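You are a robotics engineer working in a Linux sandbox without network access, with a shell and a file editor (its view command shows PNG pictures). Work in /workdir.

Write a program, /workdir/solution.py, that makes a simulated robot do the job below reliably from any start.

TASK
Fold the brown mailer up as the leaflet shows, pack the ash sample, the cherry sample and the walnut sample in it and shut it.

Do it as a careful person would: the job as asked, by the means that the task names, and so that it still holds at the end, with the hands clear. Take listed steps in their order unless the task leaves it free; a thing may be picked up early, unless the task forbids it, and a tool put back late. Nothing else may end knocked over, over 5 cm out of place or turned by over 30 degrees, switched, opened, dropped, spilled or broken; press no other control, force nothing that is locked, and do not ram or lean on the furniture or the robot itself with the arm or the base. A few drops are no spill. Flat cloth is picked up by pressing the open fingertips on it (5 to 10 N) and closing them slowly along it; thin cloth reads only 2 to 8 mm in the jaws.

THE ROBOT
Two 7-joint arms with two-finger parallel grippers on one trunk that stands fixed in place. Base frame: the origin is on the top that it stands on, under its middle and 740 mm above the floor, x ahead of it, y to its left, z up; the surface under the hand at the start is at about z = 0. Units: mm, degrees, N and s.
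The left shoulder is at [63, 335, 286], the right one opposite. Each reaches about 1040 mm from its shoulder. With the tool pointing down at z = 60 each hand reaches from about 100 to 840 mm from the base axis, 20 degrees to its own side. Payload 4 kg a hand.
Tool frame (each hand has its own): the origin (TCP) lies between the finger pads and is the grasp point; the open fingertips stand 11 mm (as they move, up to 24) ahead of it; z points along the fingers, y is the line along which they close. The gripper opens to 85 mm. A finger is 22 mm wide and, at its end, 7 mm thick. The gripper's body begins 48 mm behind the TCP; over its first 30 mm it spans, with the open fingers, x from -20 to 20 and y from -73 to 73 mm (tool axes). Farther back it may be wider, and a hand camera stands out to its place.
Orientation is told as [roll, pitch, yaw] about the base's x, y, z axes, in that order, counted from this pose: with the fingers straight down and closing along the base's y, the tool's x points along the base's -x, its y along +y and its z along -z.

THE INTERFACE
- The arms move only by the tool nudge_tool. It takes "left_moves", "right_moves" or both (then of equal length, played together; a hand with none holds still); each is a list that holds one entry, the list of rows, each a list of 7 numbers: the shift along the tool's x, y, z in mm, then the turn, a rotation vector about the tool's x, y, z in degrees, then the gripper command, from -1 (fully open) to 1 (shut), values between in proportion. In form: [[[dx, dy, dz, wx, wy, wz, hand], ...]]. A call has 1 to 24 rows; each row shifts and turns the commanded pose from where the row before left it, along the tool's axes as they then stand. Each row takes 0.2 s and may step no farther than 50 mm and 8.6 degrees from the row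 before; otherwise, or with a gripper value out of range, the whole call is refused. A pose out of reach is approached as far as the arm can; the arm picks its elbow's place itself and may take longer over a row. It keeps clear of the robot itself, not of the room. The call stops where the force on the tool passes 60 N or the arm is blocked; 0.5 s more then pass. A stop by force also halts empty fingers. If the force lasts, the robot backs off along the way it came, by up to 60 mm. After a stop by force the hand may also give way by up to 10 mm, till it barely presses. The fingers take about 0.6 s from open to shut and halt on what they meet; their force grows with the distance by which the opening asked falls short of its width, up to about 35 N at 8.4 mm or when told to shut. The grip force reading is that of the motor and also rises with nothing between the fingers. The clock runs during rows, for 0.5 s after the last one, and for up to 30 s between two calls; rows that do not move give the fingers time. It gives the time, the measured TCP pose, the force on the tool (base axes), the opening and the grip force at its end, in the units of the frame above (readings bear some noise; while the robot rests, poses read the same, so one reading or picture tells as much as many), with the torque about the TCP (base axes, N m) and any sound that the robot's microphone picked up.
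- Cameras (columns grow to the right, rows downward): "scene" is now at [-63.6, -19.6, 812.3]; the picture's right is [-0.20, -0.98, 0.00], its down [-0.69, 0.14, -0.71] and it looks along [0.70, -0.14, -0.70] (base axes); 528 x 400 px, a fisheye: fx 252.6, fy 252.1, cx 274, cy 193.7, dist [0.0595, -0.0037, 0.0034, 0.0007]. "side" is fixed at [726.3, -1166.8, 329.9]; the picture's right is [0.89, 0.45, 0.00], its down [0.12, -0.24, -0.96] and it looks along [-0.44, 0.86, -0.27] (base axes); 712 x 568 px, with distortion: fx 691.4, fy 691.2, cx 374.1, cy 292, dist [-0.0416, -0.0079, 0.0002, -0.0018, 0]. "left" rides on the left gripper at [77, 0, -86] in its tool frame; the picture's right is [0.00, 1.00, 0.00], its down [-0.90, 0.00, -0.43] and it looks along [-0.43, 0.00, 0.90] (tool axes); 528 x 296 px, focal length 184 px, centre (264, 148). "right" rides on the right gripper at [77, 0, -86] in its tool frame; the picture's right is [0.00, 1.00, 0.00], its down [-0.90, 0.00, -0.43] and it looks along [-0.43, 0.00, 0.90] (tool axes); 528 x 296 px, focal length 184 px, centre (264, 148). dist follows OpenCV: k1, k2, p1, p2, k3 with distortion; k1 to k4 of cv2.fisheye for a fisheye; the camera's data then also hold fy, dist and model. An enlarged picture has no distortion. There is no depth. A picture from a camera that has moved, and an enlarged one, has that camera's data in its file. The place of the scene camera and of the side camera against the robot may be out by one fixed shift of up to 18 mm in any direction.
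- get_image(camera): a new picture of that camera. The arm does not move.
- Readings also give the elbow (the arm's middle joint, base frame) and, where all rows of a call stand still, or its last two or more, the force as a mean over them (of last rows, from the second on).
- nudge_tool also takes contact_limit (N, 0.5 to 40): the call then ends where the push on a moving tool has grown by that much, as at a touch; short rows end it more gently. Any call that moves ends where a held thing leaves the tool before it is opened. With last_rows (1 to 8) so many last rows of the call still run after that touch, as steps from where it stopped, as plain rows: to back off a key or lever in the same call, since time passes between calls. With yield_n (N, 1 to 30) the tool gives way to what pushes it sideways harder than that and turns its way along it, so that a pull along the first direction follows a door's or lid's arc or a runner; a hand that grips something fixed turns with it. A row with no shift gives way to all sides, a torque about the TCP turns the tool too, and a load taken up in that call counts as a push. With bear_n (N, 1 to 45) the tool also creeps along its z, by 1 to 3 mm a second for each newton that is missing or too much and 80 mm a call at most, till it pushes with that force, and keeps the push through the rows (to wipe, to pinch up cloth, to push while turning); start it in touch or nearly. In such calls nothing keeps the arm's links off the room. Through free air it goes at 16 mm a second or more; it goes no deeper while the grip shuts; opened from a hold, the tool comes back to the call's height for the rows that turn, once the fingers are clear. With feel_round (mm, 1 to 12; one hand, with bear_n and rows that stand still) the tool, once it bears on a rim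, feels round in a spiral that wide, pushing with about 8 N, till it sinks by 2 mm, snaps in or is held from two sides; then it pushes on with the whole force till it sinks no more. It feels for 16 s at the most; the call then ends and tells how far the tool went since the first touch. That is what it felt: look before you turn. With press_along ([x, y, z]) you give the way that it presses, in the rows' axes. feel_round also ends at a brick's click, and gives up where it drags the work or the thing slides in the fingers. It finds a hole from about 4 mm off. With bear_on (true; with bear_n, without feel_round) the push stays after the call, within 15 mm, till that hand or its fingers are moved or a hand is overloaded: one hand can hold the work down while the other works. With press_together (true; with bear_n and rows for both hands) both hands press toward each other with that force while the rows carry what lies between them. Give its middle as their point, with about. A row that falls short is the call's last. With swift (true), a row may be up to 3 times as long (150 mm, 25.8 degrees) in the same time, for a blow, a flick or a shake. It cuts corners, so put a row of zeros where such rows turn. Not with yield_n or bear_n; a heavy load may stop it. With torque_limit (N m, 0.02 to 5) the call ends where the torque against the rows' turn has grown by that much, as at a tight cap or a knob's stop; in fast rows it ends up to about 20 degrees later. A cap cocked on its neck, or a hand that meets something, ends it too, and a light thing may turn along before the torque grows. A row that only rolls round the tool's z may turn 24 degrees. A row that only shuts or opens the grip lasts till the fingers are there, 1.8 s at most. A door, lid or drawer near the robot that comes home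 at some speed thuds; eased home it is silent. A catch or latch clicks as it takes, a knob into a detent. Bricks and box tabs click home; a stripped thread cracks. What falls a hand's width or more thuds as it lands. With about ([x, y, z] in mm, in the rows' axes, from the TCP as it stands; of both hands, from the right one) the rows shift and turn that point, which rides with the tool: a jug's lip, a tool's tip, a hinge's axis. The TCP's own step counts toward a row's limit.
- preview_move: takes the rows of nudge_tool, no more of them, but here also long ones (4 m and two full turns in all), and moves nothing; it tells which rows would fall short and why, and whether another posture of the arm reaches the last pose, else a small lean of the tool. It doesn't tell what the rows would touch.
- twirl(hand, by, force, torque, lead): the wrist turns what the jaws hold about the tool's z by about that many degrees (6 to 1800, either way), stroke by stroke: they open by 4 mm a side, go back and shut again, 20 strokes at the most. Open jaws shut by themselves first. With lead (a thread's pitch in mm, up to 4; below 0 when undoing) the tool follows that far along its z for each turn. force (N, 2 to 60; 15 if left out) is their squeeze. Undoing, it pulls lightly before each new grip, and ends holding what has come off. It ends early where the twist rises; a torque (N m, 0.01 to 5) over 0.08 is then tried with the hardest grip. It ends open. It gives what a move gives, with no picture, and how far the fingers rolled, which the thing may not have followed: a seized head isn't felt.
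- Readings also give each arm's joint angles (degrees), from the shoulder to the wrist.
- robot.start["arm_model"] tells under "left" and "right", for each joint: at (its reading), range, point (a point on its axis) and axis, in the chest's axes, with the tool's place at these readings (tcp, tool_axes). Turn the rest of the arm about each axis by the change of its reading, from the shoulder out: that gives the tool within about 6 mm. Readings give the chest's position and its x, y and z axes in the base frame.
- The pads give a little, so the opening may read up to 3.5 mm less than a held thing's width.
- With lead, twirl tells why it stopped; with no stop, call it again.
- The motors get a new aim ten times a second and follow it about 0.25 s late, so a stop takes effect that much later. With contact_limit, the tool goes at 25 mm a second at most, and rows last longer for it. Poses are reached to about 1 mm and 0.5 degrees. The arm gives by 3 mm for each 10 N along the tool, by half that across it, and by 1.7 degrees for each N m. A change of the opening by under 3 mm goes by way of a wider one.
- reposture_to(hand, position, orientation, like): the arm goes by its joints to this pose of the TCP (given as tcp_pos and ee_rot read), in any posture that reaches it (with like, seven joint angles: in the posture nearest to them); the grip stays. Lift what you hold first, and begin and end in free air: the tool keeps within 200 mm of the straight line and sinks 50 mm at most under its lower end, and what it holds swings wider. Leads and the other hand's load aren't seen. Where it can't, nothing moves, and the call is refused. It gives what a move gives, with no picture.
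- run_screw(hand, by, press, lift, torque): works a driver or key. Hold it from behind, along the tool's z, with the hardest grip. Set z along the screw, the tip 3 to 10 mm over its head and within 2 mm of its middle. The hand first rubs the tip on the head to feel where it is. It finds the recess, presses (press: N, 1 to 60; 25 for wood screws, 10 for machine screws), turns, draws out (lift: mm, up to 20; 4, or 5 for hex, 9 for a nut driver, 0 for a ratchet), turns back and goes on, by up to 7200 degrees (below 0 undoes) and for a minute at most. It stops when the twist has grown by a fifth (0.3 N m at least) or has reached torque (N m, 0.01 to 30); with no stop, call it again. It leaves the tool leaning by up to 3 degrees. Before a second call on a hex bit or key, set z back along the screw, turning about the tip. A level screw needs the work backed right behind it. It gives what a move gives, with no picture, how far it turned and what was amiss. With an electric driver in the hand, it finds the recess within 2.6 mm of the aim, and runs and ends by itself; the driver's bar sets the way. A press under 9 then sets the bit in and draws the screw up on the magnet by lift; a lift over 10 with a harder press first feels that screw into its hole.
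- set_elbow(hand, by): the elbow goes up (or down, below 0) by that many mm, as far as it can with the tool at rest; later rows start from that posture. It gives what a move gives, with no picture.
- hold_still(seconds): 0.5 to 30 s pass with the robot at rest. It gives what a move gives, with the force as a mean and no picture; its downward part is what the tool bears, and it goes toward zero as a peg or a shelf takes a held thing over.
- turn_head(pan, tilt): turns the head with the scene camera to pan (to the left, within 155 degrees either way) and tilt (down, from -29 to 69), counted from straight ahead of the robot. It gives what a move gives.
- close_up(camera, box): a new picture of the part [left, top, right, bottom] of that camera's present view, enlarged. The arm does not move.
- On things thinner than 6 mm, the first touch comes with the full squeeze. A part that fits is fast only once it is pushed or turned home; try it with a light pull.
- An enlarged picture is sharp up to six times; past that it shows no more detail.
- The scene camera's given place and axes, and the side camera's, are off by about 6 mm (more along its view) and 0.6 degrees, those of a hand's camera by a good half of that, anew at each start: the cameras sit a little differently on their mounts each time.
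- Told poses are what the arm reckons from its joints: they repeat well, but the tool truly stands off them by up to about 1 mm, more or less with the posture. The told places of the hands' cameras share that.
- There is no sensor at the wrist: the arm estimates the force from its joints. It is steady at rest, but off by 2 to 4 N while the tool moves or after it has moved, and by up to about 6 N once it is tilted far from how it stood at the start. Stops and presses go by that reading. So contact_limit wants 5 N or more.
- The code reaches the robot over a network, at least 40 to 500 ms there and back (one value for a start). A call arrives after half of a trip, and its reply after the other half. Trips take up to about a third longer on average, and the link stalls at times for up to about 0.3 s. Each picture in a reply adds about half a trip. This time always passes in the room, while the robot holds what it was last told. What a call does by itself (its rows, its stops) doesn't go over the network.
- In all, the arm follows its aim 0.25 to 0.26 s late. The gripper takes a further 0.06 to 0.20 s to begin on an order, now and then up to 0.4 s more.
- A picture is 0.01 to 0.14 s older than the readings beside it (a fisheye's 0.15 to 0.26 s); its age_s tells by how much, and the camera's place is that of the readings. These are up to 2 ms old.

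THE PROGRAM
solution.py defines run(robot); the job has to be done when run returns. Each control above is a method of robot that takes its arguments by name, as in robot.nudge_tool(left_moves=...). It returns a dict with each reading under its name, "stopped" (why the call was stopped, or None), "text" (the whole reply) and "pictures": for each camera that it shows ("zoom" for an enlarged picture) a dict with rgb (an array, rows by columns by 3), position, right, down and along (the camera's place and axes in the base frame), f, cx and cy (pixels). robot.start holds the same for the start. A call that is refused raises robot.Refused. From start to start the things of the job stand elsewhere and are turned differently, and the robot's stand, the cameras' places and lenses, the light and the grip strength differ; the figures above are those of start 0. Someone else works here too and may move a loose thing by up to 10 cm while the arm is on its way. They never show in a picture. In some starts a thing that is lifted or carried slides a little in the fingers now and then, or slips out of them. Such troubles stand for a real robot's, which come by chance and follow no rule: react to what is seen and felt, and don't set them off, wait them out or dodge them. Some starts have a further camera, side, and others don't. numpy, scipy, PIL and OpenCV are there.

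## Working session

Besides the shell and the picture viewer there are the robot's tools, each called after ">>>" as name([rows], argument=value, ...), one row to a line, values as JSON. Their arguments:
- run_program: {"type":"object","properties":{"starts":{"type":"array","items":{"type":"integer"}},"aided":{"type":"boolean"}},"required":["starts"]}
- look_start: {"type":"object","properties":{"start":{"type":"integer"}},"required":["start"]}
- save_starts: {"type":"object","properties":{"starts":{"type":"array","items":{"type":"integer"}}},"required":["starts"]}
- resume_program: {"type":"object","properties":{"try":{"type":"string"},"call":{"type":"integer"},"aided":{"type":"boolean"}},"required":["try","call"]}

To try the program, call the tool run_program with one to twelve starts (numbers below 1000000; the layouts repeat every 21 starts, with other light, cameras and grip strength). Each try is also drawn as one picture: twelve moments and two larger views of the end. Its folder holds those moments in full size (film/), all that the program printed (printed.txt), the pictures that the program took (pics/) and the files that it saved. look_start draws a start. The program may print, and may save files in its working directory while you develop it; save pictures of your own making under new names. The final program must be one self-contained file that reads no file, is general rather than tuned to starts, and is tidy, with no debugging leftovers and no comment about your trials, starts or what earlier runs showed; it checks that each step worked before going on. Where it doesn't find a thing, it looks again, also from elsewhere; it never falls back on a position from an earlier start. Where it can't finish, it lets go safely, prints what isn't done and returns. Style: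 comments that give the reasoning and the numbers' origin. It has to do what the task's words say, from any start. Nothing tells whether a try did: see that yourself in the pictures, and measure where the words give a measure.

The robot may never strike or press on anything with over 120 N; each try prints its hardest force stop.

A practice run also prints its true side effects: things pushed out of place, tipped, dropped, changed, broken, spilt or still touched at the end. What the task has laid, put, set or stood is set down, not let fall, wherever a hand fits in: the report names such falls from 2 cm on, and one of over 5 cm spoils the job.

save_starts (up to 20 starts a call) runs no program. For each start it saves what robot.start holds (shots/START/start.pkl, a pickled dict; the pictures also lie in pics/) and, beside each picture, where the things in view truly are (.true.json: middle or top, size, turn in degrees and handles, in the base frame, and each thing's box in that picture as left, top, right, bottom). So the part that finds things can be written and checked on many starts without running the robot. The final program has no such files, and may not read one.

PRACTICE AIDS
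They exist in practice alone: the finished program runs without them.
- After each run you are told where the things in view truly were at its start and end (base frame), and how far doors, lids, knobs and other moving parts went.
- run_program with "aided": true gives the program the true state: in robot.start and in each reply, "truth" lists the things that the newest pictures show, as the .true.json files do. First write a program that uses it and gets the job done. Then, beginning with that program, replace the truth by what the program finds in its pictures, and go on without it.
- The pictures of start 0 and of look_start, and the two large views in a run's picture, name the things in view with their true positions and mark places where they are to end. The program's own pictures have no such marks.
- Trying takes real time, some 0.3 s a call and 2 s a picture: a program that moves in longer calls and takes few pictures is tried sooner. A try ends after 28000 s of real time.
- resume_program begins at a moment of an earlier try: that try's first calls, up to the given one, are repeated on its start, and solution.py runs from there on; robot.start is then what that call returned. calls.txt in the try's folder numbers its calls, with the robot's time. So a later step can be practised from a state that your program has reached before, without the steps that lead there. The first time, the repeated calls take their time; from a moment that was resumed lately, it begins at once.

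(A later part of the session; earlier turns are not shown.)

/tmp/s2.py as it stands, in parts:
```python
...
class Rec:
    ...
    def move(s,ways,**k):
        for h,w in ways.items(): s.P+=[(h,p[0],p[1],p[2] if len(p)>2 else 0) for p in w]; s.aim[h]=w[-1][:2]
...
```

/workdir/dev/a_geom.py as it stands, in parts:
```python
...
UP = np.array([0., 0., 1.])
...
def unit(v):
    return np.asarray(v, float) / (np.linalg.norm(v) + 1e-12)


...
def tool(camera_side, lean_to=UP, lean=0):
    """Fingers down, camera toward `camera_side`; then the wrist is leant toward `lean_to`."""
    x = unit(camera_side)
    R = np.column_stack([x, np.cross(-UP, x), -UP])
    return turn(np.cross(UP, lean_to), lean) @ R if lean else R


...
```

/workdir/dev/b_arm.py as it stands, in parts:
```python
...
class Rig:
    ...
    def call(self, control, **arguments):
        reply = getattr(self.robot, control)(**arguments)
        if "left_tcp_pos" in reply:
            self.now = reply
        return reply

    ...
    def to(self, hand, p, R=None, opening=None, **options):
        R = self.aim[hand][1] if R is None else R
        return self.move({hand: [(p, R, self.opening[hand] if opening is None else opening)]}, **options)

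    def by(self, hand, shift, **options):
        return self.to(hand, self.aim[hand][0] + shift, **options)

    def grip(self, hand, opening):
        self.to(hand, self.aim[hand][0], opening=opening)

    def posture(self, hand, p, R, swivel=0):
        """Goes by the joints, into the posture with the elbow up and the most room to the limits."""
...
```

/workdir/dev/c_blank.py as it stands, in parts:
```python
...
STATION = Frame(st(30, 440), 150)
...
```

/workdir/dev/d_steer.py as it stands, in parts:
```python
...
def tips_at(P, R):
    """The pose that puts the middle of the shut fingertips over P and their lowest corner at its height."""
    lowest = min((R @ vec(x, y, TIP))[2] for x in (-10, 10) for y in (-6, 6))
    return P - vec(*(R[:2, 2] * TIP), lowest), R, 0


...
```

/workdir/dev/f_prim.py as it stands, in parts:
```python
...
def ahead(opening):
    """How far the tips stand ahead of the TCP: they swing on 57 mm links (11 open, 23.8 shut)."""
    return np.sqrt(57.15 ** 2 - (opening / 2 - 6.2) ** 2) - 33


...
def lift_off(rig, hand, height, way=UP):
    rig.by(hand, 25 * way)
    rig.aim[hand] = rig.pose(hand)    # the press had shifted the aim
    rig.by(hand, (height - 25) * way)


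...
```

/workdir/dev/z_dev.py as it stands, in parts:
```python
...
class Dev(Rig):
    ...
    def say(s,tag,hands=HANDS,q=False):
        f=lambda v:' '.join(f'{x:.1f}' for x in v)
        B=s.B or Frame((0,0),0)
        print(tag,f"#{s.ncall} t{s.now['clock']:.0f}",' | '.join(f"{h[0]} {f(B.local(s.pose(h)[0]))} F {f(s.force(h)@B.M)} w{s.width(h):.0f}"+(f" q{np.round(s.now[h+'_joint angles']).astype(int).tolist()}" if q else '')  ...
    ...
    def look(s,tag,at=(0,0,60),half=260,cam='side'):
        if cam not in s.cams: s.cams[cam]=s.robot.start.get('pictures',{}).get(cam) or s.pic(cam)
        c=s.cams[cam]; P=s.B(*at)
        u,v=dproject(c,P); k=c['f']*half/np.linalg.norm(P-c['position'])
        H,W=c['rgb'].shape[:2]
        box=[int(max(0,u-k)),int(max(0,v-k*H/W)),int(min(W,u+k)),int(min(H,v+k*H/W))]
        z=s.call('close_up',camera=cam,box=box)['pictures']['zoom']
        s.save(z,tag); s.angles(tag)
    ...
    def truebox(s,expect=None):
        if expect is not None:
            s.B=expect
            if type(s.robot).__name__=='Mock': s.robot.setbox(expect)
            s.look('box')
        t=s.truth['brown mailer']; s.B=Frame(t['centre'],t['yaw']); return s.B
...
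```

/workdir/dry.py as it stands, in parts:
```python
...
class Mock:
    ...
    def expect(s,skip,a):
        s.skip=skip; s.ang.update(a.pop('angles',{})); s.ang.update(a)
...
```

```bash
cd /workdir && cat dry.py dev/coll.py dev/pre.py dev/d_steer.py dev/util.py sh.py pr.sh mk.sh; ls runs/037_start17 runs/037_start17/* | head -80
```

```text
"""kinematic dry run of solution.py: python3 dry.py start [station]"""
import sys,os,pickle,copy,runpy,tempfile,numpy as np
from scipy.spatial.transform import Rotation as Rot
sys.path.insert(0,'/workdir/dev'); from util import truth
G=runpy.run_path('/workdir/solution.py')
import coll; coll.load(G); C=os.environ.get('C')
class Refused(Exception): pass
class Mock:
    Refused=Refused
    def __init__(s,n,station):
        s.start=pickle.load(open(f'/workdir/shots/{n}/start.pkl','rb')); s.tr=truth(n)
        if station: s.tr['brown mailer'].update(centre=list(G['STATION'].c),yaw=G['STATION'].yaw)
        s.start['truth']=list(s.tr.values()); s.r={k:v for k,v in s.start.items() if k not in('pictures','truth')}
        s.r.update(stopped=None,text='')
        s.P={h:[np.array(s.r[h+'_tcp_pos'],float),G['FINGERS_DOWN'].copy()] for h in('left','right')}; s.bad=set(); s.n=0; s.flip={}; s.q={}
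    def setbox(s,F): s.tr['brown mailer'].update(centre=list(F.c),yaw=F.yaw)
    ang={}; skip=(); near={}
    def expect(s,skip,a):
        s.skip=skip; s.ang.update(a.pop('angles',{})); s.ang.update(a)
    def collide(s,hands):
        if not C or not int(C.split('-')[0])<=s.n+1<=int(C.split('-')[1]): return
        t=s.tr['brown mailer']; F=G['Frame'](t['centre'],t['yaw']); poses={h:(*s.P[h],s.r[h+'_gripper_width']) for h in s.P}
        o={k:v for k,v in coll.robot_clear(poses).items() if v<25}
        for h in hands: o.update({(h[0],*k):v for k,v in coll.clear(*poses[h],F,s.ang,s.skip,7).items() if not(k[0] in('tip','finger') and k[1] in('base',))})
        for k,v in o.items(): s.near[k]=min(v,s.near.get(k,99))
    def reply(s,**k):
        if s.near:
            import traceback; fr=[f for f in traceback.extract_stack() if f.filename.endswith('solution.py') and f.name not in('call','move','to','by','run','grip')]
            print('#%d'%(s.n+1),'/'.join(f.name for f in fr[1:]),'; '.join(' '.join(str(x).replace("'",'') for x in k)+' %.0f'%v for k,v in s.near.items())); s.near={}
        s.n+=1
        for h,(p,R) in s.P.items():
            s.r[h+'_tcp_pos']=list(p); s.r[h+'_ee_rot']=list(Rot.from_matrix(R@G['FINGERS_DOWN']).as_euler('xyz',degrees=True))
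            q=max((G['joints'](h,p,R,0,f) for f in(0,1)),key=G['spare'])
            if q is not None: s.r[h+'_joint angles']=list(q)
        return dict(s.r,**k)
    def chk(s,h):
        p,R=s.P[h]; qs=[G['joints'](h,p,R,0,f) for f in(0,1)]
        if h not in s.flip: s.flip[h]=int(np.argmax([G['spare'](q) for q in qs])); s.q.pop(h,None)
        q=qs[s.flip[h]]; m=G['spare'](q)
        if q is not None:
            if h in s.q and abs(q-s.q[h]).max()>45: print('DRY call',s.n+1,h,'jump',s.q[h].round(),q.round())
            s.q[h]=q
        if m<2 and (s.n,h) not in s.bad: s.bad.add((s.n,h)); print('DRY call',s.n+1,h,'margin',round(m),p.round(),None if q is None else q.round(),'wrist dist',round(np.linalg.norm(p-309.5*R[:,2]-G['SHOULDER'][h])))
    def nudge_tool(s,left_moves=None,right_moves=None,contact_limit=None,**k):
        stop=None
        ms={h:m[0] for h,m in(('left',left_moves),('right',right_moves)) if m}; n=len(next(iter(ms.values()))); assert 1<=n<=24
        for i in range(n):
            for h,m in ms.items():
                r=np.array(m[i]); assert np.linalg.norm(r[:3])<=50.01 and (np.linalg.norm(r[3:6])<=8.61 or abs(r[5])<=24 and np.linalg.norm(r[:5])<1e-6) and abs(r[6])<=1,r
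                p,R=s.P[h]; s.r[h+'_gripper_width']=(1-r[6])*42.5
                for f in((.33,.67,1) if C and np.linalg.norm(r[:3])>12 else (1,)):
                    s.P[h]=[p+f*R@r[:3],R@Rot.from_rotvec(f*np.radians(r[3:6])).as_matrix()]; s.collide([h])
                s.chk(h)
        s.r['clock']+=.2*n+.7
        return s.reply(stopped=stop)
    def reposture_to(s,hand,position,orientation,like=None):
        s.P[hand]=[np.array(position),Rot.from_euler('xyz',orientation,degrees=True).as_matrix()@G['FINGERS_DOWN']]; s.flip.pop(hand,None); s.chk(hand); s.r['clock']+=5; return s.reply()
    def get_image(s,camera): return s.reply(pictures={camera:copy.deepcopy(s.start['pictures'][camera])},truth=list(s.tr.values()))
    def close_up(s,camera,box): return s.reply(pictures={'zoom':copy.deepcopy(s.start['pictures'][camera])},truth=list(s.tr.values()))
    def hold_still(s,seconds): return s.reply()
    def set_elbow(s,hand,by): return s.reply()
    def turn_head(s,pan,tilt): return s.reply()
os.chdir(tempfile.mkdtemp()); m=Mock(int(sys.argv[1]),len(sys.argv)>2); G['run'](m)
if os.path.exists('log.txt'):
    t=open('log.txt').read(); print(t if os.environ.get('V') else t[t.index('Traceback'):] if 'Traceback' in t else t[-600:] if 'File "' in t else 'ok')
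print('calls',m.n,'clock',round(m.r['clock']))
"""dev only: point cloud of the hand, clearances. load(G) binds the solution's globals."""
import numpy as np, functools
G={}
def load(g): G.update(g)
def bar(a,b,r,hx,g=3.):
    a,b=np.array(a,float),np.array(b,float); L=np.linalg.norm(b-a); d=(b-a)/L; n=np.array([-d[1],d[0]])
    ts=np.linspace(0,L,int(L/g)+2); ring=[a+t*d+s*r*n for t in ts for s in(-1,1)]+[c+r*np.array([np.cos(k),np.sin(k)]) for c in(a,b) for k in np.arange(0,6.28,.5)]
    return np.array([(x,*p) for p in ring for x in np.linspace(-hx,hx,int(2*hx/6)+2)]+[(x,*(a+t*d)) for t in ts for x in(-hx,hx)])
def box(lo,hi,g=5.):
    ax=[np.linspace(l,h,int((h-l)/g)+2) for l,h in zip(lo,hi)]; P=np.stack(np.meshgrid(*ax,indexing='ij'),-1).reshape(-1,3)
    return P[((P==np.array(lo))|(P==np.array(hi))).any(1)]
def cyl(r,z0,z1,g=7.): return np.array([(r*np.cos(a),r*np.sin(a),z) for a in np.arange(0,6.28,g/r) for z in np.linspace(z0,z1,int((z1-z0)/g)+2)])
@functools.lru_cache(200)
def cloud(w):
    """tool frame; {part: points}"""
    y=w/2; tip=float(G['ahead'](w)); th=.8*(1-w/85)
    drv=(30.6+31.5*np.cos(th)+3.76*np.sin(th),-83.5+31.5*np.sin(th)-3.76*np.cos(th))
    t=np.vstack([box((-9.5,y,tip-3),(9.5,y+6.2,tip),2.5),box((-11,y,tip-7),(11,y+6.7,tip-2),2.5)])
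    f=np.vstack([box((-11,y,tip-37.5),(11,y+6.7,tip-7),3),box((-8,y+6,tip-40),(8,y+12.6,tip-7),3)])
    l=np.vstack([bar((y+7,tip-44.5),(y+25.7,tip-51),6,13.5),bar((y+25.7,tip-51),drv,6,13.5),bar((13.2,-77.5),(y+7,tip-44.5),5.5,19.5),bar((30.6,-83.5),drv,6,13.5)])
    m=lambda P:np.vstack([P,P*[1,-1,1]])
    body=np.vstack([box((-30,-38,-95),(30,38,-68),6),cyl(40,-145,-80),cyl(46,-310,-145,12),box((-55,-20,-136),(-38,20,-101))])
    cam=np.vstack([box((40,-18,-108),(92,18,-72)),box((40,-46,-185),(72,46,-150),7)])
    return {'tip':m(t),'finger':m(f),'link':m(l),'body':body,'cam':cam}
def poly_dist(P,poly):
    A=poly[:,:2]; Bb=np.roll(A,-1,0); Q=P[:,None,:2]; e=Bb-A
    k=np.clip(((Q-A)*e).sum(-1)/(e*e).sum(-1),0,1); d=np.linalg.norm(Q-A-k[...,None]*e,axis=-1).min(1)
    cr=e[:,0]*(Q-A)[...,1]-e[:,1]*(Q-A)[...,0]
    ang=np.arctan2((Q-A)[...,1],(Q-A)[...,0]); ins=abs(((np.roll(ang,-1,1)-ang+np.pi)%(2*np.pi)-np.pi).sum(1))>3
    d=np.where(ins,0,d); return np.hypot(d,np.maximum(abs(P[:,2]-1.5)-1.5,0))
def world(p,R,w): return {k:p+P@R.T for k,P in cloud(int(round(w))).items()}
def clear(p,R,w,frame,angles,skip=(),upto=12):
    out={}; W=world(p,R,w)
    for name,(M,t) in G['folded'](frame,angles).items():
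        if name in skip: continue
        poly=G['PANELS'][name][3]; lo,hi=poly.min(0)-upto,poly.max(0)+upto
        for part,P in W.items():
            Q=(P-t)@M; Q=Q[((Q>lo)&(Q<hi)).all(1)]
            if len(Q):
                d=poly_dist(Q,poly).min()
                if d<upto: out[part,name]=d
    for part,P in W.items():
        if part not in('tip','finger') and P[:,2].min()<upto+8: out[part,'table']=P[:,2].min()
        s,t=P@G['BACK'],P@G['ALONG']; d=((222+.58*P[:,2]-s)*.87)[(P[:,2]<270)&(t>140)&(t<765)]
        if len(d) and d.min()<upto+10: out[part,'leaflet']=d.min()
    return out
def seg(P,A,B): return G['off_segment'](P,A,B)
def robot_clear(poses):
    """poses {hand:(p,R,w)} -> clearances between the robot's own parts"""
    from scipy.spatial import cKDTree
    out={}; W={h:np.vstack(list(world(*poses[h]).values()))[::3] for h in poses}; L={}
    for h,(p,R,w) in poses.items():
        a=G['arm_points'](h,p,R)
        if a is None: continue
        S,E,Wr=a; L[h]=[(S*[1,1,0],S+[0,0,40]),(S,E),(E,Wr)]
        link=np.vstack([np.linspace(S,E,15),np.linspace(E,Wr,15)])
        out[h,'mast']=min(seg(W[h],np.array([-25,0,0.]),np.array([-45,0,800.])).min()-60,seg(link,np.array([-25,0,0.]),np.array([-45,0,800.])).min()-110)
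    out['hand','hand']=cKDTree(W['left']).query(W['right'])[0].min()
    for h,o in(('left','right'),('right','left')):
        if o in L: out[h,'arm '+o]=min(seg(W[h],*l).min() for l in L[o])-50
        if h in L: out[h,'own column']=seg(W[h],*L[h][0]).min()-50
    return out
def draw(path,frame,angles,poses,views=((0,),(1,),(2,)),scale=1.1):
    import cv2
    ims=[]
    for ax in((0,1),(0,2),(1,2)):
        im=np.full((480,560,3),255,np.uint8); f=lambda P:np.stack([(280 if scale<1.5 else 450)+scale*frame.local(P)[:,ax[0]],(240 if ax==(0,1) else 440)-scale*frame.local(P)[:,ax[1]]],1).astype(np.int32)
        for i,(p,R,w) in enumerate(poses):
            for P in world(p,R,w).values():
                for q in f(P): cv2.circle(im,tuple(int(x) for x in q),0,[(200,0,0),(0,140,0),(160,0,160),(0,0,0)][i%4],-1)
        for name,(M,t) in G['folded'](frame,angles).items(): cv2.polylines(im,[f(t+G['PANELS'][name][3]@M.T)],True,(0,90,220),1)
        ims.append(im)
    cv2.imwrite(path,np.hstack(ims))
import sys,runpy,itertools,time,numpy as np
sys.path.insert(0,'/workdir/dev'); import coll
G=runpy.run_path('/workdir/solution.py'); coll.load(G); globals().update({k:v for k,v in G.items() if k[0]!='_' and k!='print'})
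def margin(hand,p,R): return max(spare(joints(hand,p,R,0,f)) for f in(0,1))
# ---------------------------------------------------------------- steering the flat blank

# A fingertip grips the card no better than the table does, so the blank cannot be dragged by
# pressing on it. Two fingertips in opposite notches of its outline hold it captive without any
# force. Each notch: its corner, and the headings in which its two edges face.
NOTCHES = {"front": ((157, -62), (0, -90)), "back": ((157, 62), (0, 90)),
           "wing": ((98.5, 127.7), (85, -51)), "tuck": ((91, 245), (0, 70))}
OPPOSITE = [("back", "front"), ("tuck", "front"), ("wing", "front"), ("wing", "wing"), ("tuck", "wing")]
CAGES = sorted({pair[::order] for a, b in OPPOSITE for side in (1, -1) for order in (1, -1)
                for pair in [((a, side), (b, -side))]})
PIVOT = vec(0, 53, 0)    # middle of the smallest circle round the blank


def notch(name, side, out=0, tip_heading=None):
    """Where the middle of the shut tips (22 by 13) stands in a notch, or `out` mm before that."""
    corner, faces = NOTCHES[name]
    normals = np.array([toward(a)[:2] * [side, 1] for a in faces])
    if tip_heading is None:
        clear = [12, 12]
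    else:
        clear = 1 + 11 * abs(normals @ toward(tip_heading)[:2]) + 6.5 * abs(normals @ toward(tip_heading + 90)[:2])
    return vec(*(np.multiply(corner, [side, 1]) + np.linalg.solve(normals, clear) + out * unit(normals.sum(0))), 0)


def needed_lean(hand, P):
    """Degrees by which the wrist must lean toward its shoulder (below 0: away) to put the tips at P."""
    d = np.linalg.norm((P - SHOULDER[hand])[..., :2], axis=-1)
    return np.degrees(np.arcsin(np.clip((d - np.clip(d, 275, 705)) / (WRIST_TO_TCP + TIP), -1, 1)))


def tips_at(P, R):
    """The pose that puts the middle of the shut fingertips over P and their lowest corner at its height."""
    lowest = min((R @ vec(x, y, TIP))[2] for x in (-10, 10) for y in (-6, 6))
    return P - vec(*(R[:2, 2] * TIP), lowest), R, 0


def reaching(hand, P, camera_side):
    """Shut fingertips at P, as upright as the arm's reach allows."""
    return tips_at(P, tool(camera_side, unit((SHOULDER[hand] - P) * [1, 1, 0]), needed_lean(hand, P)))


class Route:
    """Cost to the station from every pose on a grid (back, along, yaw), for every cage."""
    STEP, SWING, NEW_CAGE = 15., 7.5, 12.

    def __init__(self, leaflet_foot):
        goal = STATION.out(PIVOT)
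        self.axes = [goal @ BACK + self.STEP * np.arange(-13, 4), goal @ ALONG + self.STEP * np.arange(-9, 12),
                     STATION.yaw + np.arange(0, 360, self.SWING)]
        back, along, yaw = np.meshgrid(*self.axes, indexing="ij")
        pivots = back[..., None] * BACK + along[..., None] * ALONG
        c, s = cos(yaw)[..., None], sin(yaw)[..., None]

        def placed(point):
            u, v = point[0] - PIVOT[0], point[1] - PIVOT[1]
            return pivots + c * vec(u, v, 0) + s * vec(-v, u, 0)

        def gap(P, Q):
            return np.linalg.norm((P - Q)[..., :2], axis=-1)

        # Tight poses and leaning hands are dear but not barred, so that any start can be left.
        room = np.min([np.minimum(leaflet_foot - placed(p) @ BACK, gap(placed(p), MAST) - 60)
                       for p in densely(OUTLINE, 40)], axis=0)
        foot = {h: SHOULDER[h] * [1, 1, 0] for h in HANDS}
        tolls = []
        for cage in CAGES:
            L, R = (placed(notch(*n, out=10)) for n in cage)
            lean = np.maximum(needed_lean("left", L), -needed_lean("right", R))
            free = ((lean < 16) & (gap(R, foot["right"]) < 700) & (gap(L, MAST) > 170)
                    & (np.maximum(L @ BACK, R @ BACK) < leaflet_foot - 55)
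                    # 165: a hand with its camera beside the other arm's links
                    & (off_segment(L, foot["right"], R) > 165) & (off_segment(R, foot["left"], L) > 200)
                    & (off_segment(foot["right"], foot["left"], L) > 165))
            tolls.append(np.where(free, 1 + lean / 6 + np.where(room > 15, 0, 25 - room), np.inf))
        self.toll = np.array(tolls, np.float32)
        self.moves = [m for m in np.ndindex(3, 3, 3) if m != (1, 1, 1)]
        self.cost, before = np.full(self.toll.shape, np.inf, np.float32), None
        self.cost[:, 13, 9, 0] = np.where(np.isfinite(self.toll[:, 13, 9, 0]), 0, np.inf)
        while not np.array_equal(self.cost, before):
            before = self.cost
            cost = np.minimum(before, self.onward().min(0))
            self.cost = np.where(np.isfinite(self.toll), np.minimum(cost, cost.min(0) + self.NEW_CAGE), np.inf)

    def onward(self):
        """The cost by way of each neighbouring pose."""
        wide = np.pad(self.cost, [(0, 0), (1, 1), (1, 1), (0, 0)], constant_values=np.inf)
        wide, n = np.pad(wide, [(0, 0)] * 3 + [(1, 1)], "wrap"), self.cost.shape
        return np.array([wide[:, i:i + n[1], j:j + n[2], k:k + n[3]] + math.hypot(i - 1, j - 1, k - 1) * self.toll
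                         for i, j, k in self.moves])

    def frame(self, cell):
        back, along, yaw = (axis[i] for axis, i in zip(self.axes, cell))
        return Frame(st(back, along) - turn(UP, yaw) @ PIVOT, yaw)

    def strokes(self, blank):
        """[(cage, poses)] that take the blank to the station."""
        P = blank.out(PIVOT)
        back, along, yaw = np.meshgrid(*self.axes, indexing="ij")
        off = np.sqrt(((back - P @ BACK) ** 2 + (along - P @ ALONG) ** 2) / self.STEP ** 2
                      + (wrap(yaw - blank.yaw) / self.SWING) ** 2)
        entry = np.where(off < 1.5, self.cost.min(0) + 3 * off, np.inf)    # by way of a grid pose close by
        if not np.isfinite(entry.min()):
            raise Trouble("the mailer lies where the hands cannot steer it")
        cell = np.unravel_index(entry.argmin(), entry.shape)
        onward, strokes = self.onward(), []
        while not strokes or self.cost[(slice(None), *cell)].min() > 0:
            cage, poses = self.cost[(slice(None), *cell)].argmin(), [self.frame(cell)]
            while 0 < self.cost[(cage, *cell)] > onward[(slice(None), cage, *cell)].min() - 1e-3:
                i, j, k = self.moves[onward[(slice(None), cage, *cell)].argmin()]
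                cell = (cell[0] + i - 1, cell[1] + j - 1, (cell[2] + k - 1) % len(self.axes[2]))
                poses.append(self.frame(cell))
            strokes.append((CAGES[cage], poses if strokes else [blank] + poses))
        return strokes


CAMERA_SIDE = -30    # heading of both hand cameras while steering: away from shoulders and leaflet


def stroke(rig, cage, poses):
    """Closes the cage round the blank, takes it through the poses and opens the cage again."""
    def ways(steps):
        return {h: [reaching(h, blank.out(notch(*n, out, CAMERA_SIDE - blank.yaw)) + z * UP, toward(CAMERA_SIDE))
                    for blank, out, z in steps] for h, n in zip(HANDS, cage)}

    # The tips' corners are rounded, so they must graze the table to meet the card squarely.
    rig.move(ways([(poses[0], 22, 70), (poses[0], 22, 8)]))
    rig.move(ways([(poses[0], 22, -.2), (poses[0], 0, -.2)]), step=8)
    rig.move(ways([(blank, 0, -.2) for blank in poses[1:]]), step=22)
    rig.move(ways([(poses[-1], 8, 1), (poses[-1], 8, 70)]))


import numpy as np, cv2, json, glob, pickle
from PIL import Image
def project(cam,P):
    P=np.asarray(P,float)
    d=P-np.array(cam['position'])
    x=d@np.array(cam['right']); y=d@np.array(cam['down']); z=d@np.array(cam['along'])
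    ok=z>5
    zz=np.where(ok,z,1)
    a,b=x/zz,y/zz
    m=cam.get('model')
    if m=='fisheye':
        r=np.hypot(x,y)+1e-9; th=np.arctan2(r,z); k=cam['dist']
        td=th*(1+k[0]*th**2+k[1]*th**4+k[2]*th**6+k[3]*th**8)
        a,b=x/r*td,y/r*td; ok=th<1.4
    elif m=='radial':
        k1,k2,p1,p2,k3=cam['dist']; r2=a*a+b*b
        ok&=r2<1.2
        s=1+k1*r2+k2*r2**2+k3*r2**3
        a,b=a*s+2*p1*a*b+p2*(r2+2*a*a), b*s+p1*(r2+2*b*b)+2*p2*a*b
    u=cam['cx']+cam['f']*a; v=cam['cy']+cam.get('fy',cam['f'])*b
    return np.where(ok,u,-1e4),np.where(ok,v,-1e4)
def topview(cam,x0=-250,x1=900,y0=-950,y1=450,res=2.0,z=0):
    # picture: up = +x, left = +y
    xs=np.arange(x1,x0,-res); ys=np.arange(y1,y0,-res)
    X,Y=np.meshgrid(xs,ys,indexing='ij')
    u,v=project(cam,np.stack([X,Y,np.full_like(X,z)],-1))
    return cv2.remap(cam['rgb'],(u-.5).astype(np.float32),(v-.5).astype(np.float32),cv2.INTER_LINEAR)
def load(path):
    c=json.load(open(path[:-4]+'.json')); c['rgb']=np.array(Image.open(path).convert('RGB')); return c
def truth(s):
    th={}
    for f in glob.glob(f'/workdir/shots/{s}/pics/*.true.json'):
        for t in json.load(open(f))['things']: th[t['name']]=t
    return th
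def sheet(ims,cols,path,scale=1.0):
    ims=[cv2.resize(i,None,fx=scale,fy=scale,interpolation=cv2.INTER_AREA) if scale!=1 else i for i in ims]
    h=max(i.shape[0] for i in ims); w=max(i.shape[1] for i in ims)
    rows=(len(ims)+cols-1)//cols
    W=np.zeros((rows*h,cols*w,3),np.uint8)
    for k,i in enumerate(ims): W[k//cols*h:k//cols*h+i.shape[0],k%cols*w:k%cols*w+i.shape[1]]=i
    Image.fromarray(W).save(path)
import sys,glob,os; sys.path.insert(0,'/workdir/dev')
from util import *
# usage: sh.py [-N | run] [cols] [scale] [first] [last]
a=sys.argv[1:]
al=sorted(glob.glob('/workdir/runs/*'))
ds=al[-1:] if not a or a[0]=='-' else al[int(a[0]):] if a[0][0]=='-' else [glob.glob(f'/workdir/runs/{x}*')[0] for x in a[0].split(',')]
fs=[]
for d in ds:
    f=sorted(glob.glob(d+'/s[0-9][0-9]*_*.png'))
    if len(a)>3: f=f[int(a[3]):int(a[4]) if len(a)>4 else None]
    fs+=f
print(ds,len(fs))
sheet([np.array(Image.open(f).convert('RGB')) for f in fs],int(a[1]) if len(a)>1 else 3,'/workdir/pics/sheet.png',float(a[2]) if len(a)>2 else .7)
#!/bin/bash
for d in $(ls -d /workdir/runs/* | tail -${1:-1}); do echo "== $d"; cut -c1-${2:-220} $d/log.txt; done
#!/bin/bash
# usage: mk.sh name ... (dev files, without .py) ; a_geom b_arm z_dev are always included
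cd /workdir; (echo "RUNID=$(date +%s)"; cat dev/a_geom.py dev/b_arm.py; for f in "$@"; do cat dev/$f.py; done; cat dev/z_dev.py) > solution.py; python3 -m py_compile solution.py
runs/037_start17/calls.txt
runs/037_start17/film.png
runs/037_start17/log.txt
runs/037_start17/printed.txt
runs/037_start17/s01_box.pkl
runs/037_start17/s01_box.png
runs/037_start17/s02_behind.pkl
runs/037_start17/s02_behind.png
runs/037_start17/s03_ear.pkl
runs/037_start17/s03_ear.png
runs/037_start17/s04_free.pkl
runs/037_start17/s04_free.png
runs/037_start17/s05_behind.pkl
runs/037_start17/s05_behind.png
runs/037_start17/s06_ear.pkl
runs/037_start17/s06_ear.png
runs/037_start17/s07_free.pkl
runs/037_start17/s07_free.png
runs/037_start17/s08_pried.pkl
runs/037_start17/s08_pried.png
runs/037_start17/s09_scooped.pkl
runs/037_start17/s09_scooped.png
runs/037_start17/s10_outside.pkl
runs/037_start17/s10_outside.png
runs/037_start17/s11_up.pkl
runs/037_start17/s11_up.png
runs/037_start17/s12_roll100.pkl
runs/037_start17/s12_roll100.png
runs/037_start17/s13_roll145.pkl
runs/037_start17/s13_roll145.png
runs/037_start17/s14_pinch.pkl
runs/037_start17/s14_pinch.png
runs/037_start17/s15_down.pkl
runs/037_start17/s15_down.png
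runs/037_start17/s16_free.pkl
runs/037_start17/s16_free.png
runs/037_start17/solution.py

runs/037_start17:
calls.txt
film
film.png
log.txt
pics
printed.txt
s01_box.pkl
s01_box.png
s02_behind.pkl
s02_behind.png
s03_ear.pkl
s03_ear.png
s04_free.pkl
s04_free.png
s05_behind.pkl
s05_behind.png
s06_ear.pkl
s06_ear.png
s07_free.pkl
s07_free.png
s08_pried.pkl
s08_pried.png
s09_scooped.pkl
s09_scooped.png
s10_outside.pkl
s10_outside.png
s11_up.pkl
s11_up.png
s12_roll100.pkl
s12_roll100.png
s13_roll145.pkl
s13_roll145.png
s14_pinch.pkl
s14_pinch.png
s15_down.pkl
s15_down.png
s16_free.pkl
s16_free.png
solution.py

runs/037_start17/film:
```

```bash
cd /workdir && python3 sh.py 037 3 .7 7 16 && cat runs/037_start17/log.txt | cut -c1-250 | tail -30
```

```text
['/workdir/runs/037_start17'] 9
  > box fro=90 Rfroear=-22 bac=84 Rbacear=-31 lid=-39 Lbacear=-31 Lfroear=-22 | box -3 3 2 yaw 1 tilt 0
  > behind fro=90 Rfroear=-22 bac=85 Rbacear=-31 lid=-39? Lbacear=36 Lfroear=-22 | box -0 1 2 yaw 0 tilt 0
short 3.0 #7 t158 r -76.5 22.3 37.6 F -0.1 -2.2 -0.6 w0
short 0.0 #8 t159 r -75.1 24.1 37.6 F -0.4 -2.2 -0.3 w0
  > ear fro=90 Rfroear=-22 bac=80 Rbacear=-30 lid=-39 Lbacear=150 Lfroear=-22 | box -2 1 2 yaw 0 tilt 0
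  > free fro=90 Rfroear=-22 bac=80 Rbacear=-30 lid=-39? Lbacear=89 Lfroear=-22 | box -2 1 2 yaw 0 tilt 0
  > behind fro=89 Rfroear=-22 bac=80 Rbacear=-30 lid=-39? Lbacear=89 Lfroear=34 | box -2 1 2 yaw 0 tilt 0
short -2.5 #18 t186 r -79.4 -30.2 37.7 F -1.8 -1.3 -0.3 w0
  > ear fro=82 Rfroear=-22 bac=80 Rbacear=-30 lid=-39? Lbacear=89 Lfroear=158 | box -2 2 2 yaw 0 tilt 0
  > free fro=81 Rfroear=-22 bac=80 Rbacear=-30 lid=-39? Lbacear=89 Lfroear=94 | box -2 2 2 yaw 0 tilt 0
SIDE #22 t199 l 61.8 -6.8 27.8 F 5.6 -5.5 28.3 w0 | r -222.4 -23.1 63.0 F 0.1 -1.0 -0.4 w0
edge give 7.0 shift 0.0 #24 t204 r -221.1 -2.3 24.2 F -12.2 -0.3 0.1 w53
lifted give 4.4 #25 t208 r -178.4 -2.7 87.2 F -4.2 -1.1 3.7 w51
  > pried fro=81 Rfroear=-22 bac=80 Rbacear=-30 lid=-39? Lbacear=89 Lfroear=94 Linn=26 | box 0 0 2 yaw 0 tilt 0
  > scooped fro=81 Rfroear=-22 bac=80 Rbacear=-30 lid=-39? Lbacear=89 Lfroear=94 Lout=77 Ltop=14 Linn=80 | box 0 0 2 yaw 0 tilt 0
  > outside fro=81 Rfroear=-22 bac=80 Rbacear=-30 lid=-39? Lbacear=89 Lfroear=94 Lout=39 Ltop=3 Linn=43 | box 0 0 2 yaw 0 tilt 0
  > up fro=81 Rfroear=-22 bac=80 Rbacear=-30 lid=-39? Lbacear=89 Lfroear=94 Lout=83 Ltop=8 Linn=63 | box -0 1 2 yaw 0 tilt 0
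  > roll100 fro=81 Rfroear=-22 bac=80 Rbacear=-30 lid=-39? Lbacear=90 Lfroear=94 Lout=90 Ltop=12 Linn=84 | box -0 1 2 yaw 0 tilt 0
roll #36 t226 r -98.1 -2.1 78.3 F -0.5 -0.6 1.2 w46
  > roll145 fro=81 Rfroear=-22 bac=80 Rbacear=-30 lid=-39? Lbacear=90 Lfroear=92 Lout=90 Ltop=11 Linn=127 | box -0 1 2 yaw 0 tilt 0
roll #38 t229 r -97.4 -2.3 68.8 F -0.4 -0.3 1.7 w28
  > pinch fro=82 Rfroear=-22 bac=81 Rbacear=-30 lid=-39? Lbacear=90 Lfroear=90 Lout=90 Ltop=52 Linn=123 | box -0 1 2 yaw 0 tilt 0
pinch #41 t233 r -99.5 -1.5 58.2 F 3.6 2.3 8.6 w12
  > down fro=82 Rfroear=-22 bac=82 Rbacear=-30 lid=-39? Lbacear=90 Lfroear=90 Lout=90 Ltop=58 Linn=121 | box -0 1 2 yaw 0 tilt 0
down #43 t235 l 63.3 -8.4 27.6 F 5.3 -4.7 29.1 w0 | r -100.8 -1.8 57.4 F 3.5 2.4 23.0 w9
  > free fro=82 Rfroear=-22 bac=82 Rbacear=-30 lid=-39? Lbacear=88 Lfroear=88 Lout=51 Ltop=29 Linn=71 | box -0 1 2 yaw 0 tilt 0
```

View /workdir/pics/sheet.png

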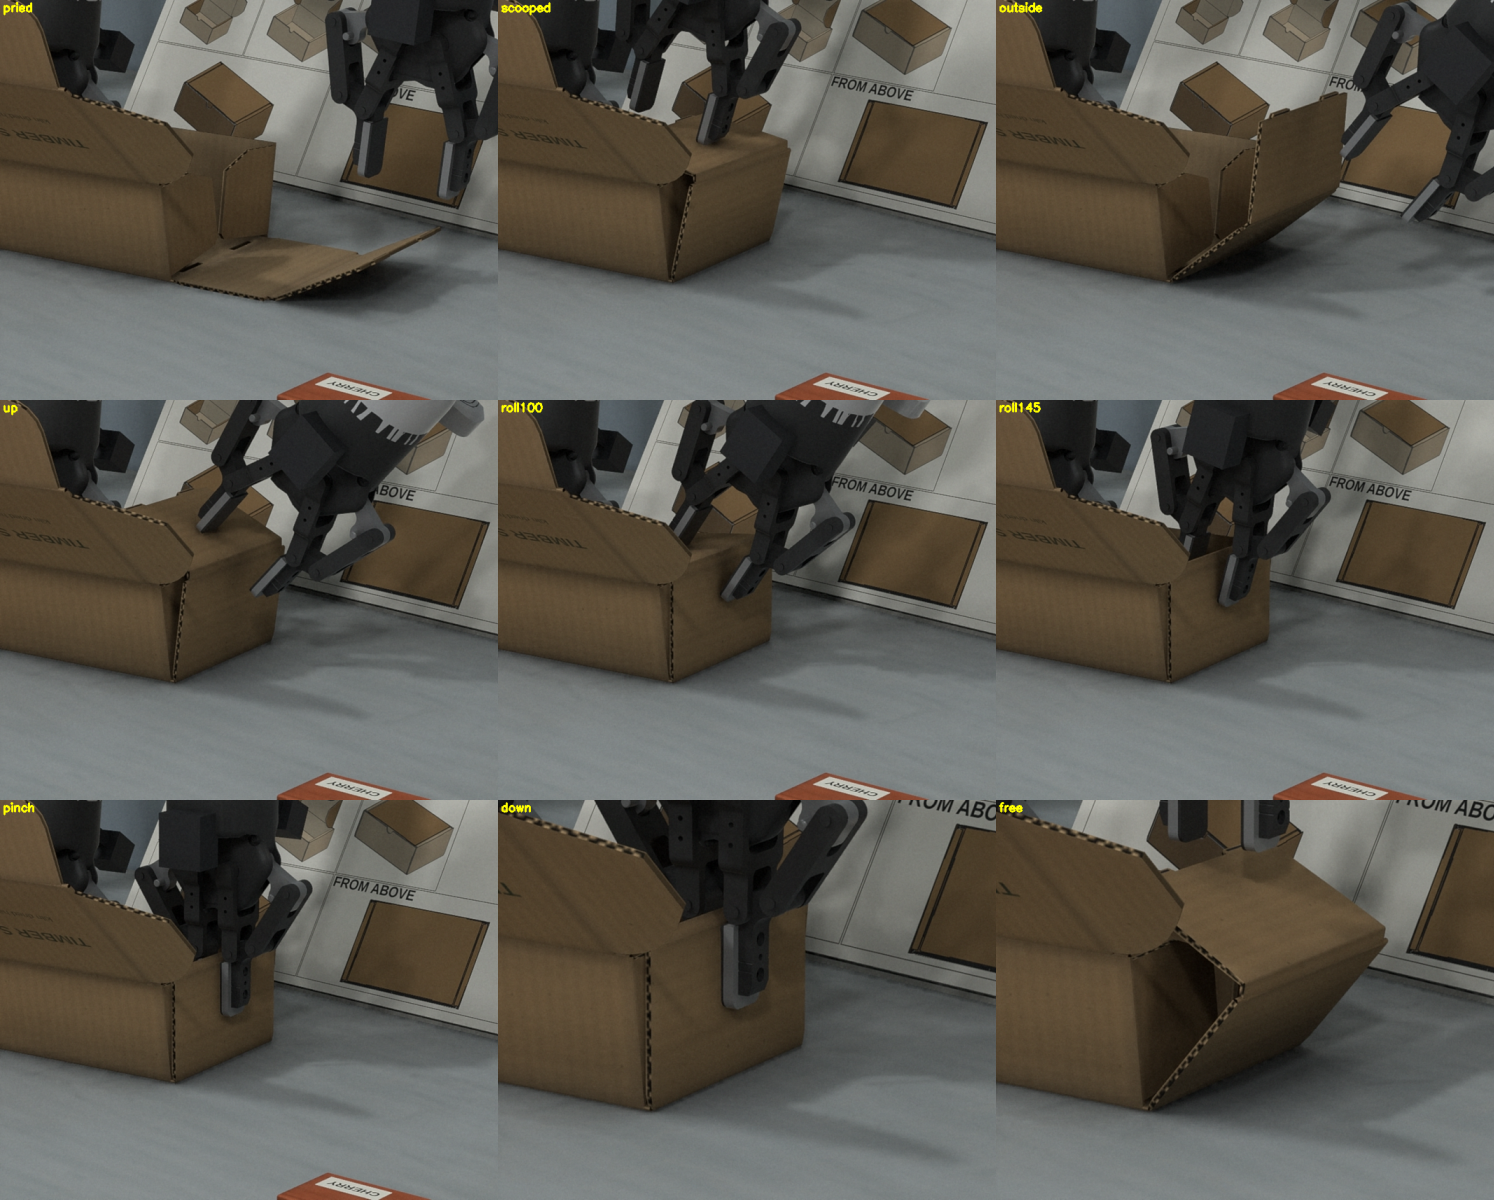

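```bash
cd /workdir && cat > dev/e20.py <<'E'
def main(b):
    mock=type(b.robot).__name__=='Mock'
    if mock:
        B=b.truebox(STATION); b.posture('left',tips_at(B(65,-5,3),tool(-B.V,-B.V,8))[0],tool(-B.V,-B.V,8)); b.grip('left',0); b.posture('right',B(-99.4,0,54),tool(-B.V)); b.grip('right',10)
        b.expect(angles={'front':82,('front ear',1):-22,'back':82,'lid':-39,'tuck':26,('back ear',1):-31,**{(n,-1):90 for n in('outer','top','inner','front ear','back ear')}},skip=[(n,-1) for n in('outer','top','inner','front ear','back ear')])
    B=b.truebox(STATION); side=-1
    def lk(t):
        b.say(t,['right']); b.look(t,at=(-90,0,60),half=130); return b.heard
    def at(v,z,R,w,du=0): return (B(side*(99.4-du),v,z)-ahead(w)*R[:,2],R,w)
    def done():
        b.call('hold_still',seconds=3); lk('dwell')
        b.to('right',b.aim['right'][0]+2*UP,opening=40); lk('open'); b.by('right',80*UP); lk('free')
    R=tool(-B.V)
    b.move({'right':[at(0,31,R,16,1)]},rest=3)
    if lk('w16'): return done()
    b.move({'right':[at(0,12,R,16,1)]},step=5,rest=3)
    if lk('low16'): return done()
    b.move({'right':[at(0,12,R,11)]},rest=5)
    if lk('low11'): return done()
    R=tool(-B.V,B.U,6)
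    b.move({'right':[at(0,12,R,20,0),at(0,12,R,20,-2.5)]},rest=2)
    b.move({'right':[at(0,12,R,13,-2.5)]},rest=5)
    if lk('lean13'): return done()
    b.move({'right':[at(0,12,R,8,-2.5)]},rest=5)
    if lk('lean8'): return done()
    R=tool(-B.V,B.V,15)
    b.move({'right':[at(0,14,tool(-B.V),16),at(18,26,R,16)]},step=6,swing=4)
    b.move({'right':[at(18,26,R,10)]},rest=4)
    if lk('side10'): return done()
    lift_off(b,'left',90)
    R=tool(-B.V,-B.V,40); p=tips_at(B(side*97,-40,76),R)[0]
    b.move({'left':[(p+90*B.U+30*UP,R),(p+14*UP,R)]}); b.say('over'); lk('over')
    b.to('left',p-UP,step=4)
    for f in (12,28):
        b.call("nudge_tool",left_moves=[[[0,0,0,0,0,0,1]]*6],bear_n=f,bear_on=True,press_along=(R.T@-UP).tolist()); b.say('press'); lk('press')
    b.grip('right',4); b.say('shut'); lk('shut')
    b.grip('right',30); b.say('open'); lk('open')
    lift_off(b,'left',30); b.by('left',90*B.U); b.by('right',60*UP); lk('free')
E
./mk.sh c_blank h_model d_steer f_prim g_fold e20 && C=5-60 timeout 250 python3 dry.py 17 1 | cut -c1-260
```

```text
#23  hand hand 7
#25  hand hand 11
#26  hand hand 18
#28  hand hand 18
#30  hand hand 18
#32  hand hand 18
#34 lift_off hand hand 6
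#35 lift_off hand hand 8
#36  hand hand 8
ok
calls 38 clock 42
```

```bash
cd /workdir && python3 - <<'E'
s=open('dev/e20.py').read()
s=s.replace("""    R=tool(-B.V,B.V,15)
""","""    lift_off(b,'left',90); b.by('left',30*B.U)
    R=tool(-B.V,B.V,15)
""").replace("""    lift_off(b,'left',90)
    R=tool(-B.V,-B.V,40); p=tips_at(B(side*97,-40,76),R)[0]
    b.move({'left':[(p+90*B.U+30*UP,R),(p+14*UP,R)]})""","""    R=tool(-B.V,-B.V,42); p=tips_at(B(side*97,-40,76),R)[0]
    b.move({'left':[(p+160*B.U+30*UP-20*B.V,R),(p+14*UP-20*B.V,R),(p+10*UP,R)]})""").replace("lift_off(b,'left',30); b.by('left',90*B.U)","lift_off(b,'left',30,unit(UP-1.5*B.V)); b.by('left',140*B.U)").replace("at(18,26,R,","at(24,26,R,")
open('dev/e20.py','w').write(s)
E
./mk.sh c_blank h_model d_steer f_prim g_fold e20 && C=5-60 timeout 250 python3 dry.py 17 1 | cut -c1-260
```

```text
#24  hand hand 18
#26  hand hand 19
#27  hand hand 24
#29  hand hand 24
#31  hand hand 24
#33  hand hand 24
ok
calls 39 clock 44
```

>>> resume_program(try="037_start17", call=107, aided=true)

```text
start 17: the program ran to its end; ended at 273 s after 35 calls; force stops 0; side effects: sample box left side is still touched; sample box left inner is still touched; picture: runs/038_start17/film.png
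truly, at the start (base frame, mm): brown mailer middle [282.0, -366.0, 2.0], turned -170.0 degrees; ash sample middle [453.0, -730.0, 8.0], turned 83.0 degrees; brown mailer inside top [282.0, -370.0, 3.0], turned -170.0 degrees; cherry sample middle [518.0, -658.0, 8.0], turned 145.0 degrees; walnut sample middle [663.0, -526.0, 8.0], turned -173.0 degrees; leaflet middle [531.0, -78.0, 133.0], turned -41.0 degrees; brown mailer left lid wing middle [432.0, -532.0, 2.0], turned to 0.0 degrees (shut 90.0, open 0.0); brown mailer left front ear middle [390.0, -249.0, 2.0], turned to -0.0 degrees (shut 90.0, open 0.0); brown mailer lid middle [316.0, -553.0, 2.0], turned to 0.0 degrees (shut 90.0, open 0.0); brown mailer left back ear middle [424.0, -436.0, 2.0], turned to 0.0 degrees (shut 90.0, open 0.0); brown mailer tuck flap middle [333.0, -642.0, 2.0], turned to -0.0 degrees (shut 90.0, open 0.0); brown mailer back wall middle [299.0, -460.0, 2.0], turned to -0.0 degrees (shut 90.0, open 0.0); brown mailer front wall middle [264.0, -272.0, 2.0], turned to 0.0 degrees (shut 90.0, open 0.0); brown mailer left outer wall middle [417.0, -341.0, 2.0], turned to 0.0 degrees (shut 90.0, open 0.0); brown mailer right lid wing middle [200.0, -575.0, 2.0], turned to 0.0 degrees (shut 90.0, open 0.0); brown mailer left wall top middle [455.0, -334.0, 2.0], turned to 0.0 degrees (shut 90.0, open 0.0)
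truly, at the end (base frame, mm): brown mailer middle [334.0, -325.0, 46.0], turned 150.0 degrees; ash sample middle [453.0, -730.0, 8.0], turned 83.0 degrees; brown mailer inside top [332.0, -328.0, 46.0], turned 150.0 degrees; cherry sample middle [518.0, -658.0, 8.0], turned 145.0 degrees; walnut sample middle [663.0, -526.0, 8.0], turned -173.0 degrees; brown mailer left inner wall middle [395.0, -379.0, 94.0], turned to 108.1 degrees (shut 90.0, open 0.0); brown mailer left outer wall middle [414.0, -386.0, 89.0], turned to 88.9 degrees (shut 90.0, open 0.0); brown mailer left front ear middle [426.0, -355.0, 102.0], turned to 89.6 degrees (shut 90.0, open 0.0); brown mailer left wall top middle [402.0, -396.0, 122.0], turned to 46.7 degrees (shut 90.0, open 0.0); brown mailer left back ear middle [394.0, -417.0, 75.0], turned to 89.4 degrees (shut 90.0, open 0.0); brown mailer front wall middle [352.0, -282.0, 102.0], turned to 85.9 degrees (shut 90.0, open 0.0); brown mailer right front ear middle [249.0, -210.0, 92.0], turned to -22.0 degrees (shut 90.0, open 0.0); brown mailer back wall middle [296.0, -388.0, 53.0], turned to 82.4 degrees (shut 90.0, open 0.0); brown mailer right outer wall middle [215.0, -256.0, 33.0], turned to 0.4 degrees (shut 90.0, open 0.0); brown mailer left lid wing middle [356.0, -509.0, 114.0], turned to 0.0 degrees (shut 90.0, open 0.0); brown mailer right wall top middle [183.0, -237.0, 30.0], turned to 0.1 degrees (shut 90.0, open 0.0)
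truly, parts that move: brown mailer left lid wing turns from 90 (shut) to 0 (open) degrees: 0 at the start, 0 to 0.1 on the way, 0 at the end; brown mailer left front ear turns from 90 (shut) to 0 (open) degrees: -0 at the start, -22.1 to 158.4 on the way, 89.6 at the end; brown mailer lid turns from 90 (shut) to 0 (open) degrees: 0 at the start, -40.5 to 0 on the way, -40.5 at the end; brown mailer left back ear turns from 90 (shut) to 0 (open) degrees: 0 at the start, -30.6 to 150.2 on the way, 89.4 at the end; brown mailer tuck flap turns from 90 (shut) to 0 (open) degrees: -0 at the start, -0 to -0 on the way, -0 at the end; brown mailer back wall turns from 90 (shut) to 0 (open) degrees: -0 at the start, -0 to 85.5 on the way, 82.4 at the end; brown mailer front wall turns from 90 (shut) to 0 (open) degrees: 0 at the start, 0 to 89.6 on the way, 85.9 at the end; brown mailer left outer wall turns from 90 (shut) to 0 (open) degrees: 0 at the start, 0 to 90.4 on the way, 88.9 at the end
```

```bash
cd /workdir && ./pr.sh 1; python3 sh.py - 4 .55
```

```text
== /workdir/runs/038_start17
  > box Ltop=53 Linn=123 Lout=90 Lfroear=90 Lbacear=90 fro=82 Rfroear=-22 bac=81 Rbacear=-30 | box -5 6 2 yaw 1 tilt 0
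w16 #3 t235 r -97.7 -0.5 51.9 F 2.0 -1.2 2.0 w16
  > w16 Ltop=49 Linn=121 Lout=90 Lfroear=90 Lbacear=90 fro=82 Rfroear=-22 bac=82 Rbacear=-30 | box 0 0 2 yaw 0 tilt 0
low16 #5 t238 r -98.8 -0.2 33.0 F 1.4 -0.8 1.7 w16
  > low16 Ltop=53 Linn=121 Lout=90 Lfroear=90 Lbacear=90 fro=82 Rfroear=-22 bac=82 Rbacear=-30 | box 0 0 2 yaw 0 tilt 0
low11 #7 t240 r -99.5 -0.2 32.4 F 1.6 -1.1 0.9 w12
  > low11 Ltop=57 Linn=121 Lout=90 Lfroear=90 Lbacear=90 fro=82 Rfroear=-22 bac=82 Rbacear=-30 | box 0 0 2 yaw 0 tilt 0
lean13 #10 t244 r -100.2 -0.5 31.9 F -2.0 0.5 1.4 w14
  > lean13 Ltop=59 Linn=120 Lout=90 Lfroear=90 Lbacear=90 fro=82 Rfroear=-22 bac=82 Rbacear=-30 | box 0 0 2 yaw 0 tilt 0
lean8 #12 t246 r -100.1 -0.9 31.9 F -3.2 1.4 0.4 w13
  > lean8 Ltop=60 Linn=120 Lout=90 Lfroear=90 Lbacear=90 fro=82 Rfroear=-22 bac=82 Rbacear=-30 | box -1 -0 2 yaw 0 tilt 0
side10 #18 t254 r -100.0 29.5 45.2 F -1.4 0.1 0.7 w12
  > side10 Ltop=57 Linn=120 Lout=90 Lfroear=90 Lbacear=90 fro=82 Rfroear=-22 bac=82 Rbacear=-24 | box -1 24 14 yaw 1 tilt 11
over #20 t257 l -96.7 -55.5 109.7 F -3.0 -1.6 0.7 w0 | r -100.1 29.4 45.2 F -1.1 0.8 0.9 w11
over #20 t257 r -100.1 29.4 45.2 F -1.1 0.8 0.9 w11
  > over Ltop=58 Linn=120 Lout=90 Lfroear=90 Lbacear=90 fro=82 Rfroear=-22 bac=82 Rbacear=-24? lid=-40 | box -1 22 12 yaw -1 tilt 8
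press #23 t261 l -97.6 -55.6 86.9 F -1.1 -3.4 8.4 w0 | r -100.0 29.9 44.9 F -2.1 2.8 -1.8 w12
press #23 t261 r -100.0 29.9 44.9 F -2.1 2.8 -1.8 w12
  > press Ltop=58 Linn=120 Lout=90 Lfroear=90 Lbacear=90 fro=82 Rfroear=-22 bac=82 Rbacear=-24? lid=-40 | box 0 31 2 yaw -1 tilt 1
press #25 t263 l -102.8 -58.1 83.1 F 1.5 -9.0 27.1 w0 | r -100.5 30.1 45.1 F -3.1 3.0 -2.2 w12
press #25 t263 r -100.5 30.1 45.1 F -3.1 3.0 -2.2 w12
  > press Ltop=58 Linn=120 Lout=90 Lfroear=90 Lbacear=90 fro=82 Rfroear=-22 bac=82 Rbacear=-24? lid=-40 | box 1 30 5 yaw -2 tilt 2
shut #27 t265 l -102.4 -58.2 82.0 F 4.2 -9.7 27.1 w0 | r -101.8 30.7 45.2 F -4.1 4.5 -1.6 w10
shut #27 t265 r -101.8 30.7 45.2 F -4.1 4.5 -1.6 w10
  > shut Ltop=60 Linn=120 Lout=90 Lfroear=90 Lbacear=90 fro=83 Rfroear=-22 bac=82 Rbacear=-24? lid=-40 | box -1 33 4 yaw -1 tilt 1
open #29 t267 l -97.6 -55.6 48.8 F -2.9 0.3 0.2 w0 | r -100.3 29.5 45.6 F 0.0 1.2 1.6 w30
open #29 t267 r -100.3 29.5 45.6 F 0.0 1.2 1.6 w30
  > open Ltop=49 Linn=110 Lout=89 Lfroear=90 Lbacear=89 fro=86 Rfroear=-22 bac=82 Rbacear=-24? lid=-40 | box -9 34 2 yaw -2 tilt 0
free #34 t272 r -100.2 29.5 105.9 F -1.1 1.4 -1.1 w30
  > free Ltop=47 Linn=108 Lout=89 Lfroear=90 Lbacear=89 fro=86 Rfroear=-22 bac=82 Rbacear=-24? lid=-40 | box -13 24 47 yaw -1 tilt 23
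['/workdir/runs/038_start17'] 13
```

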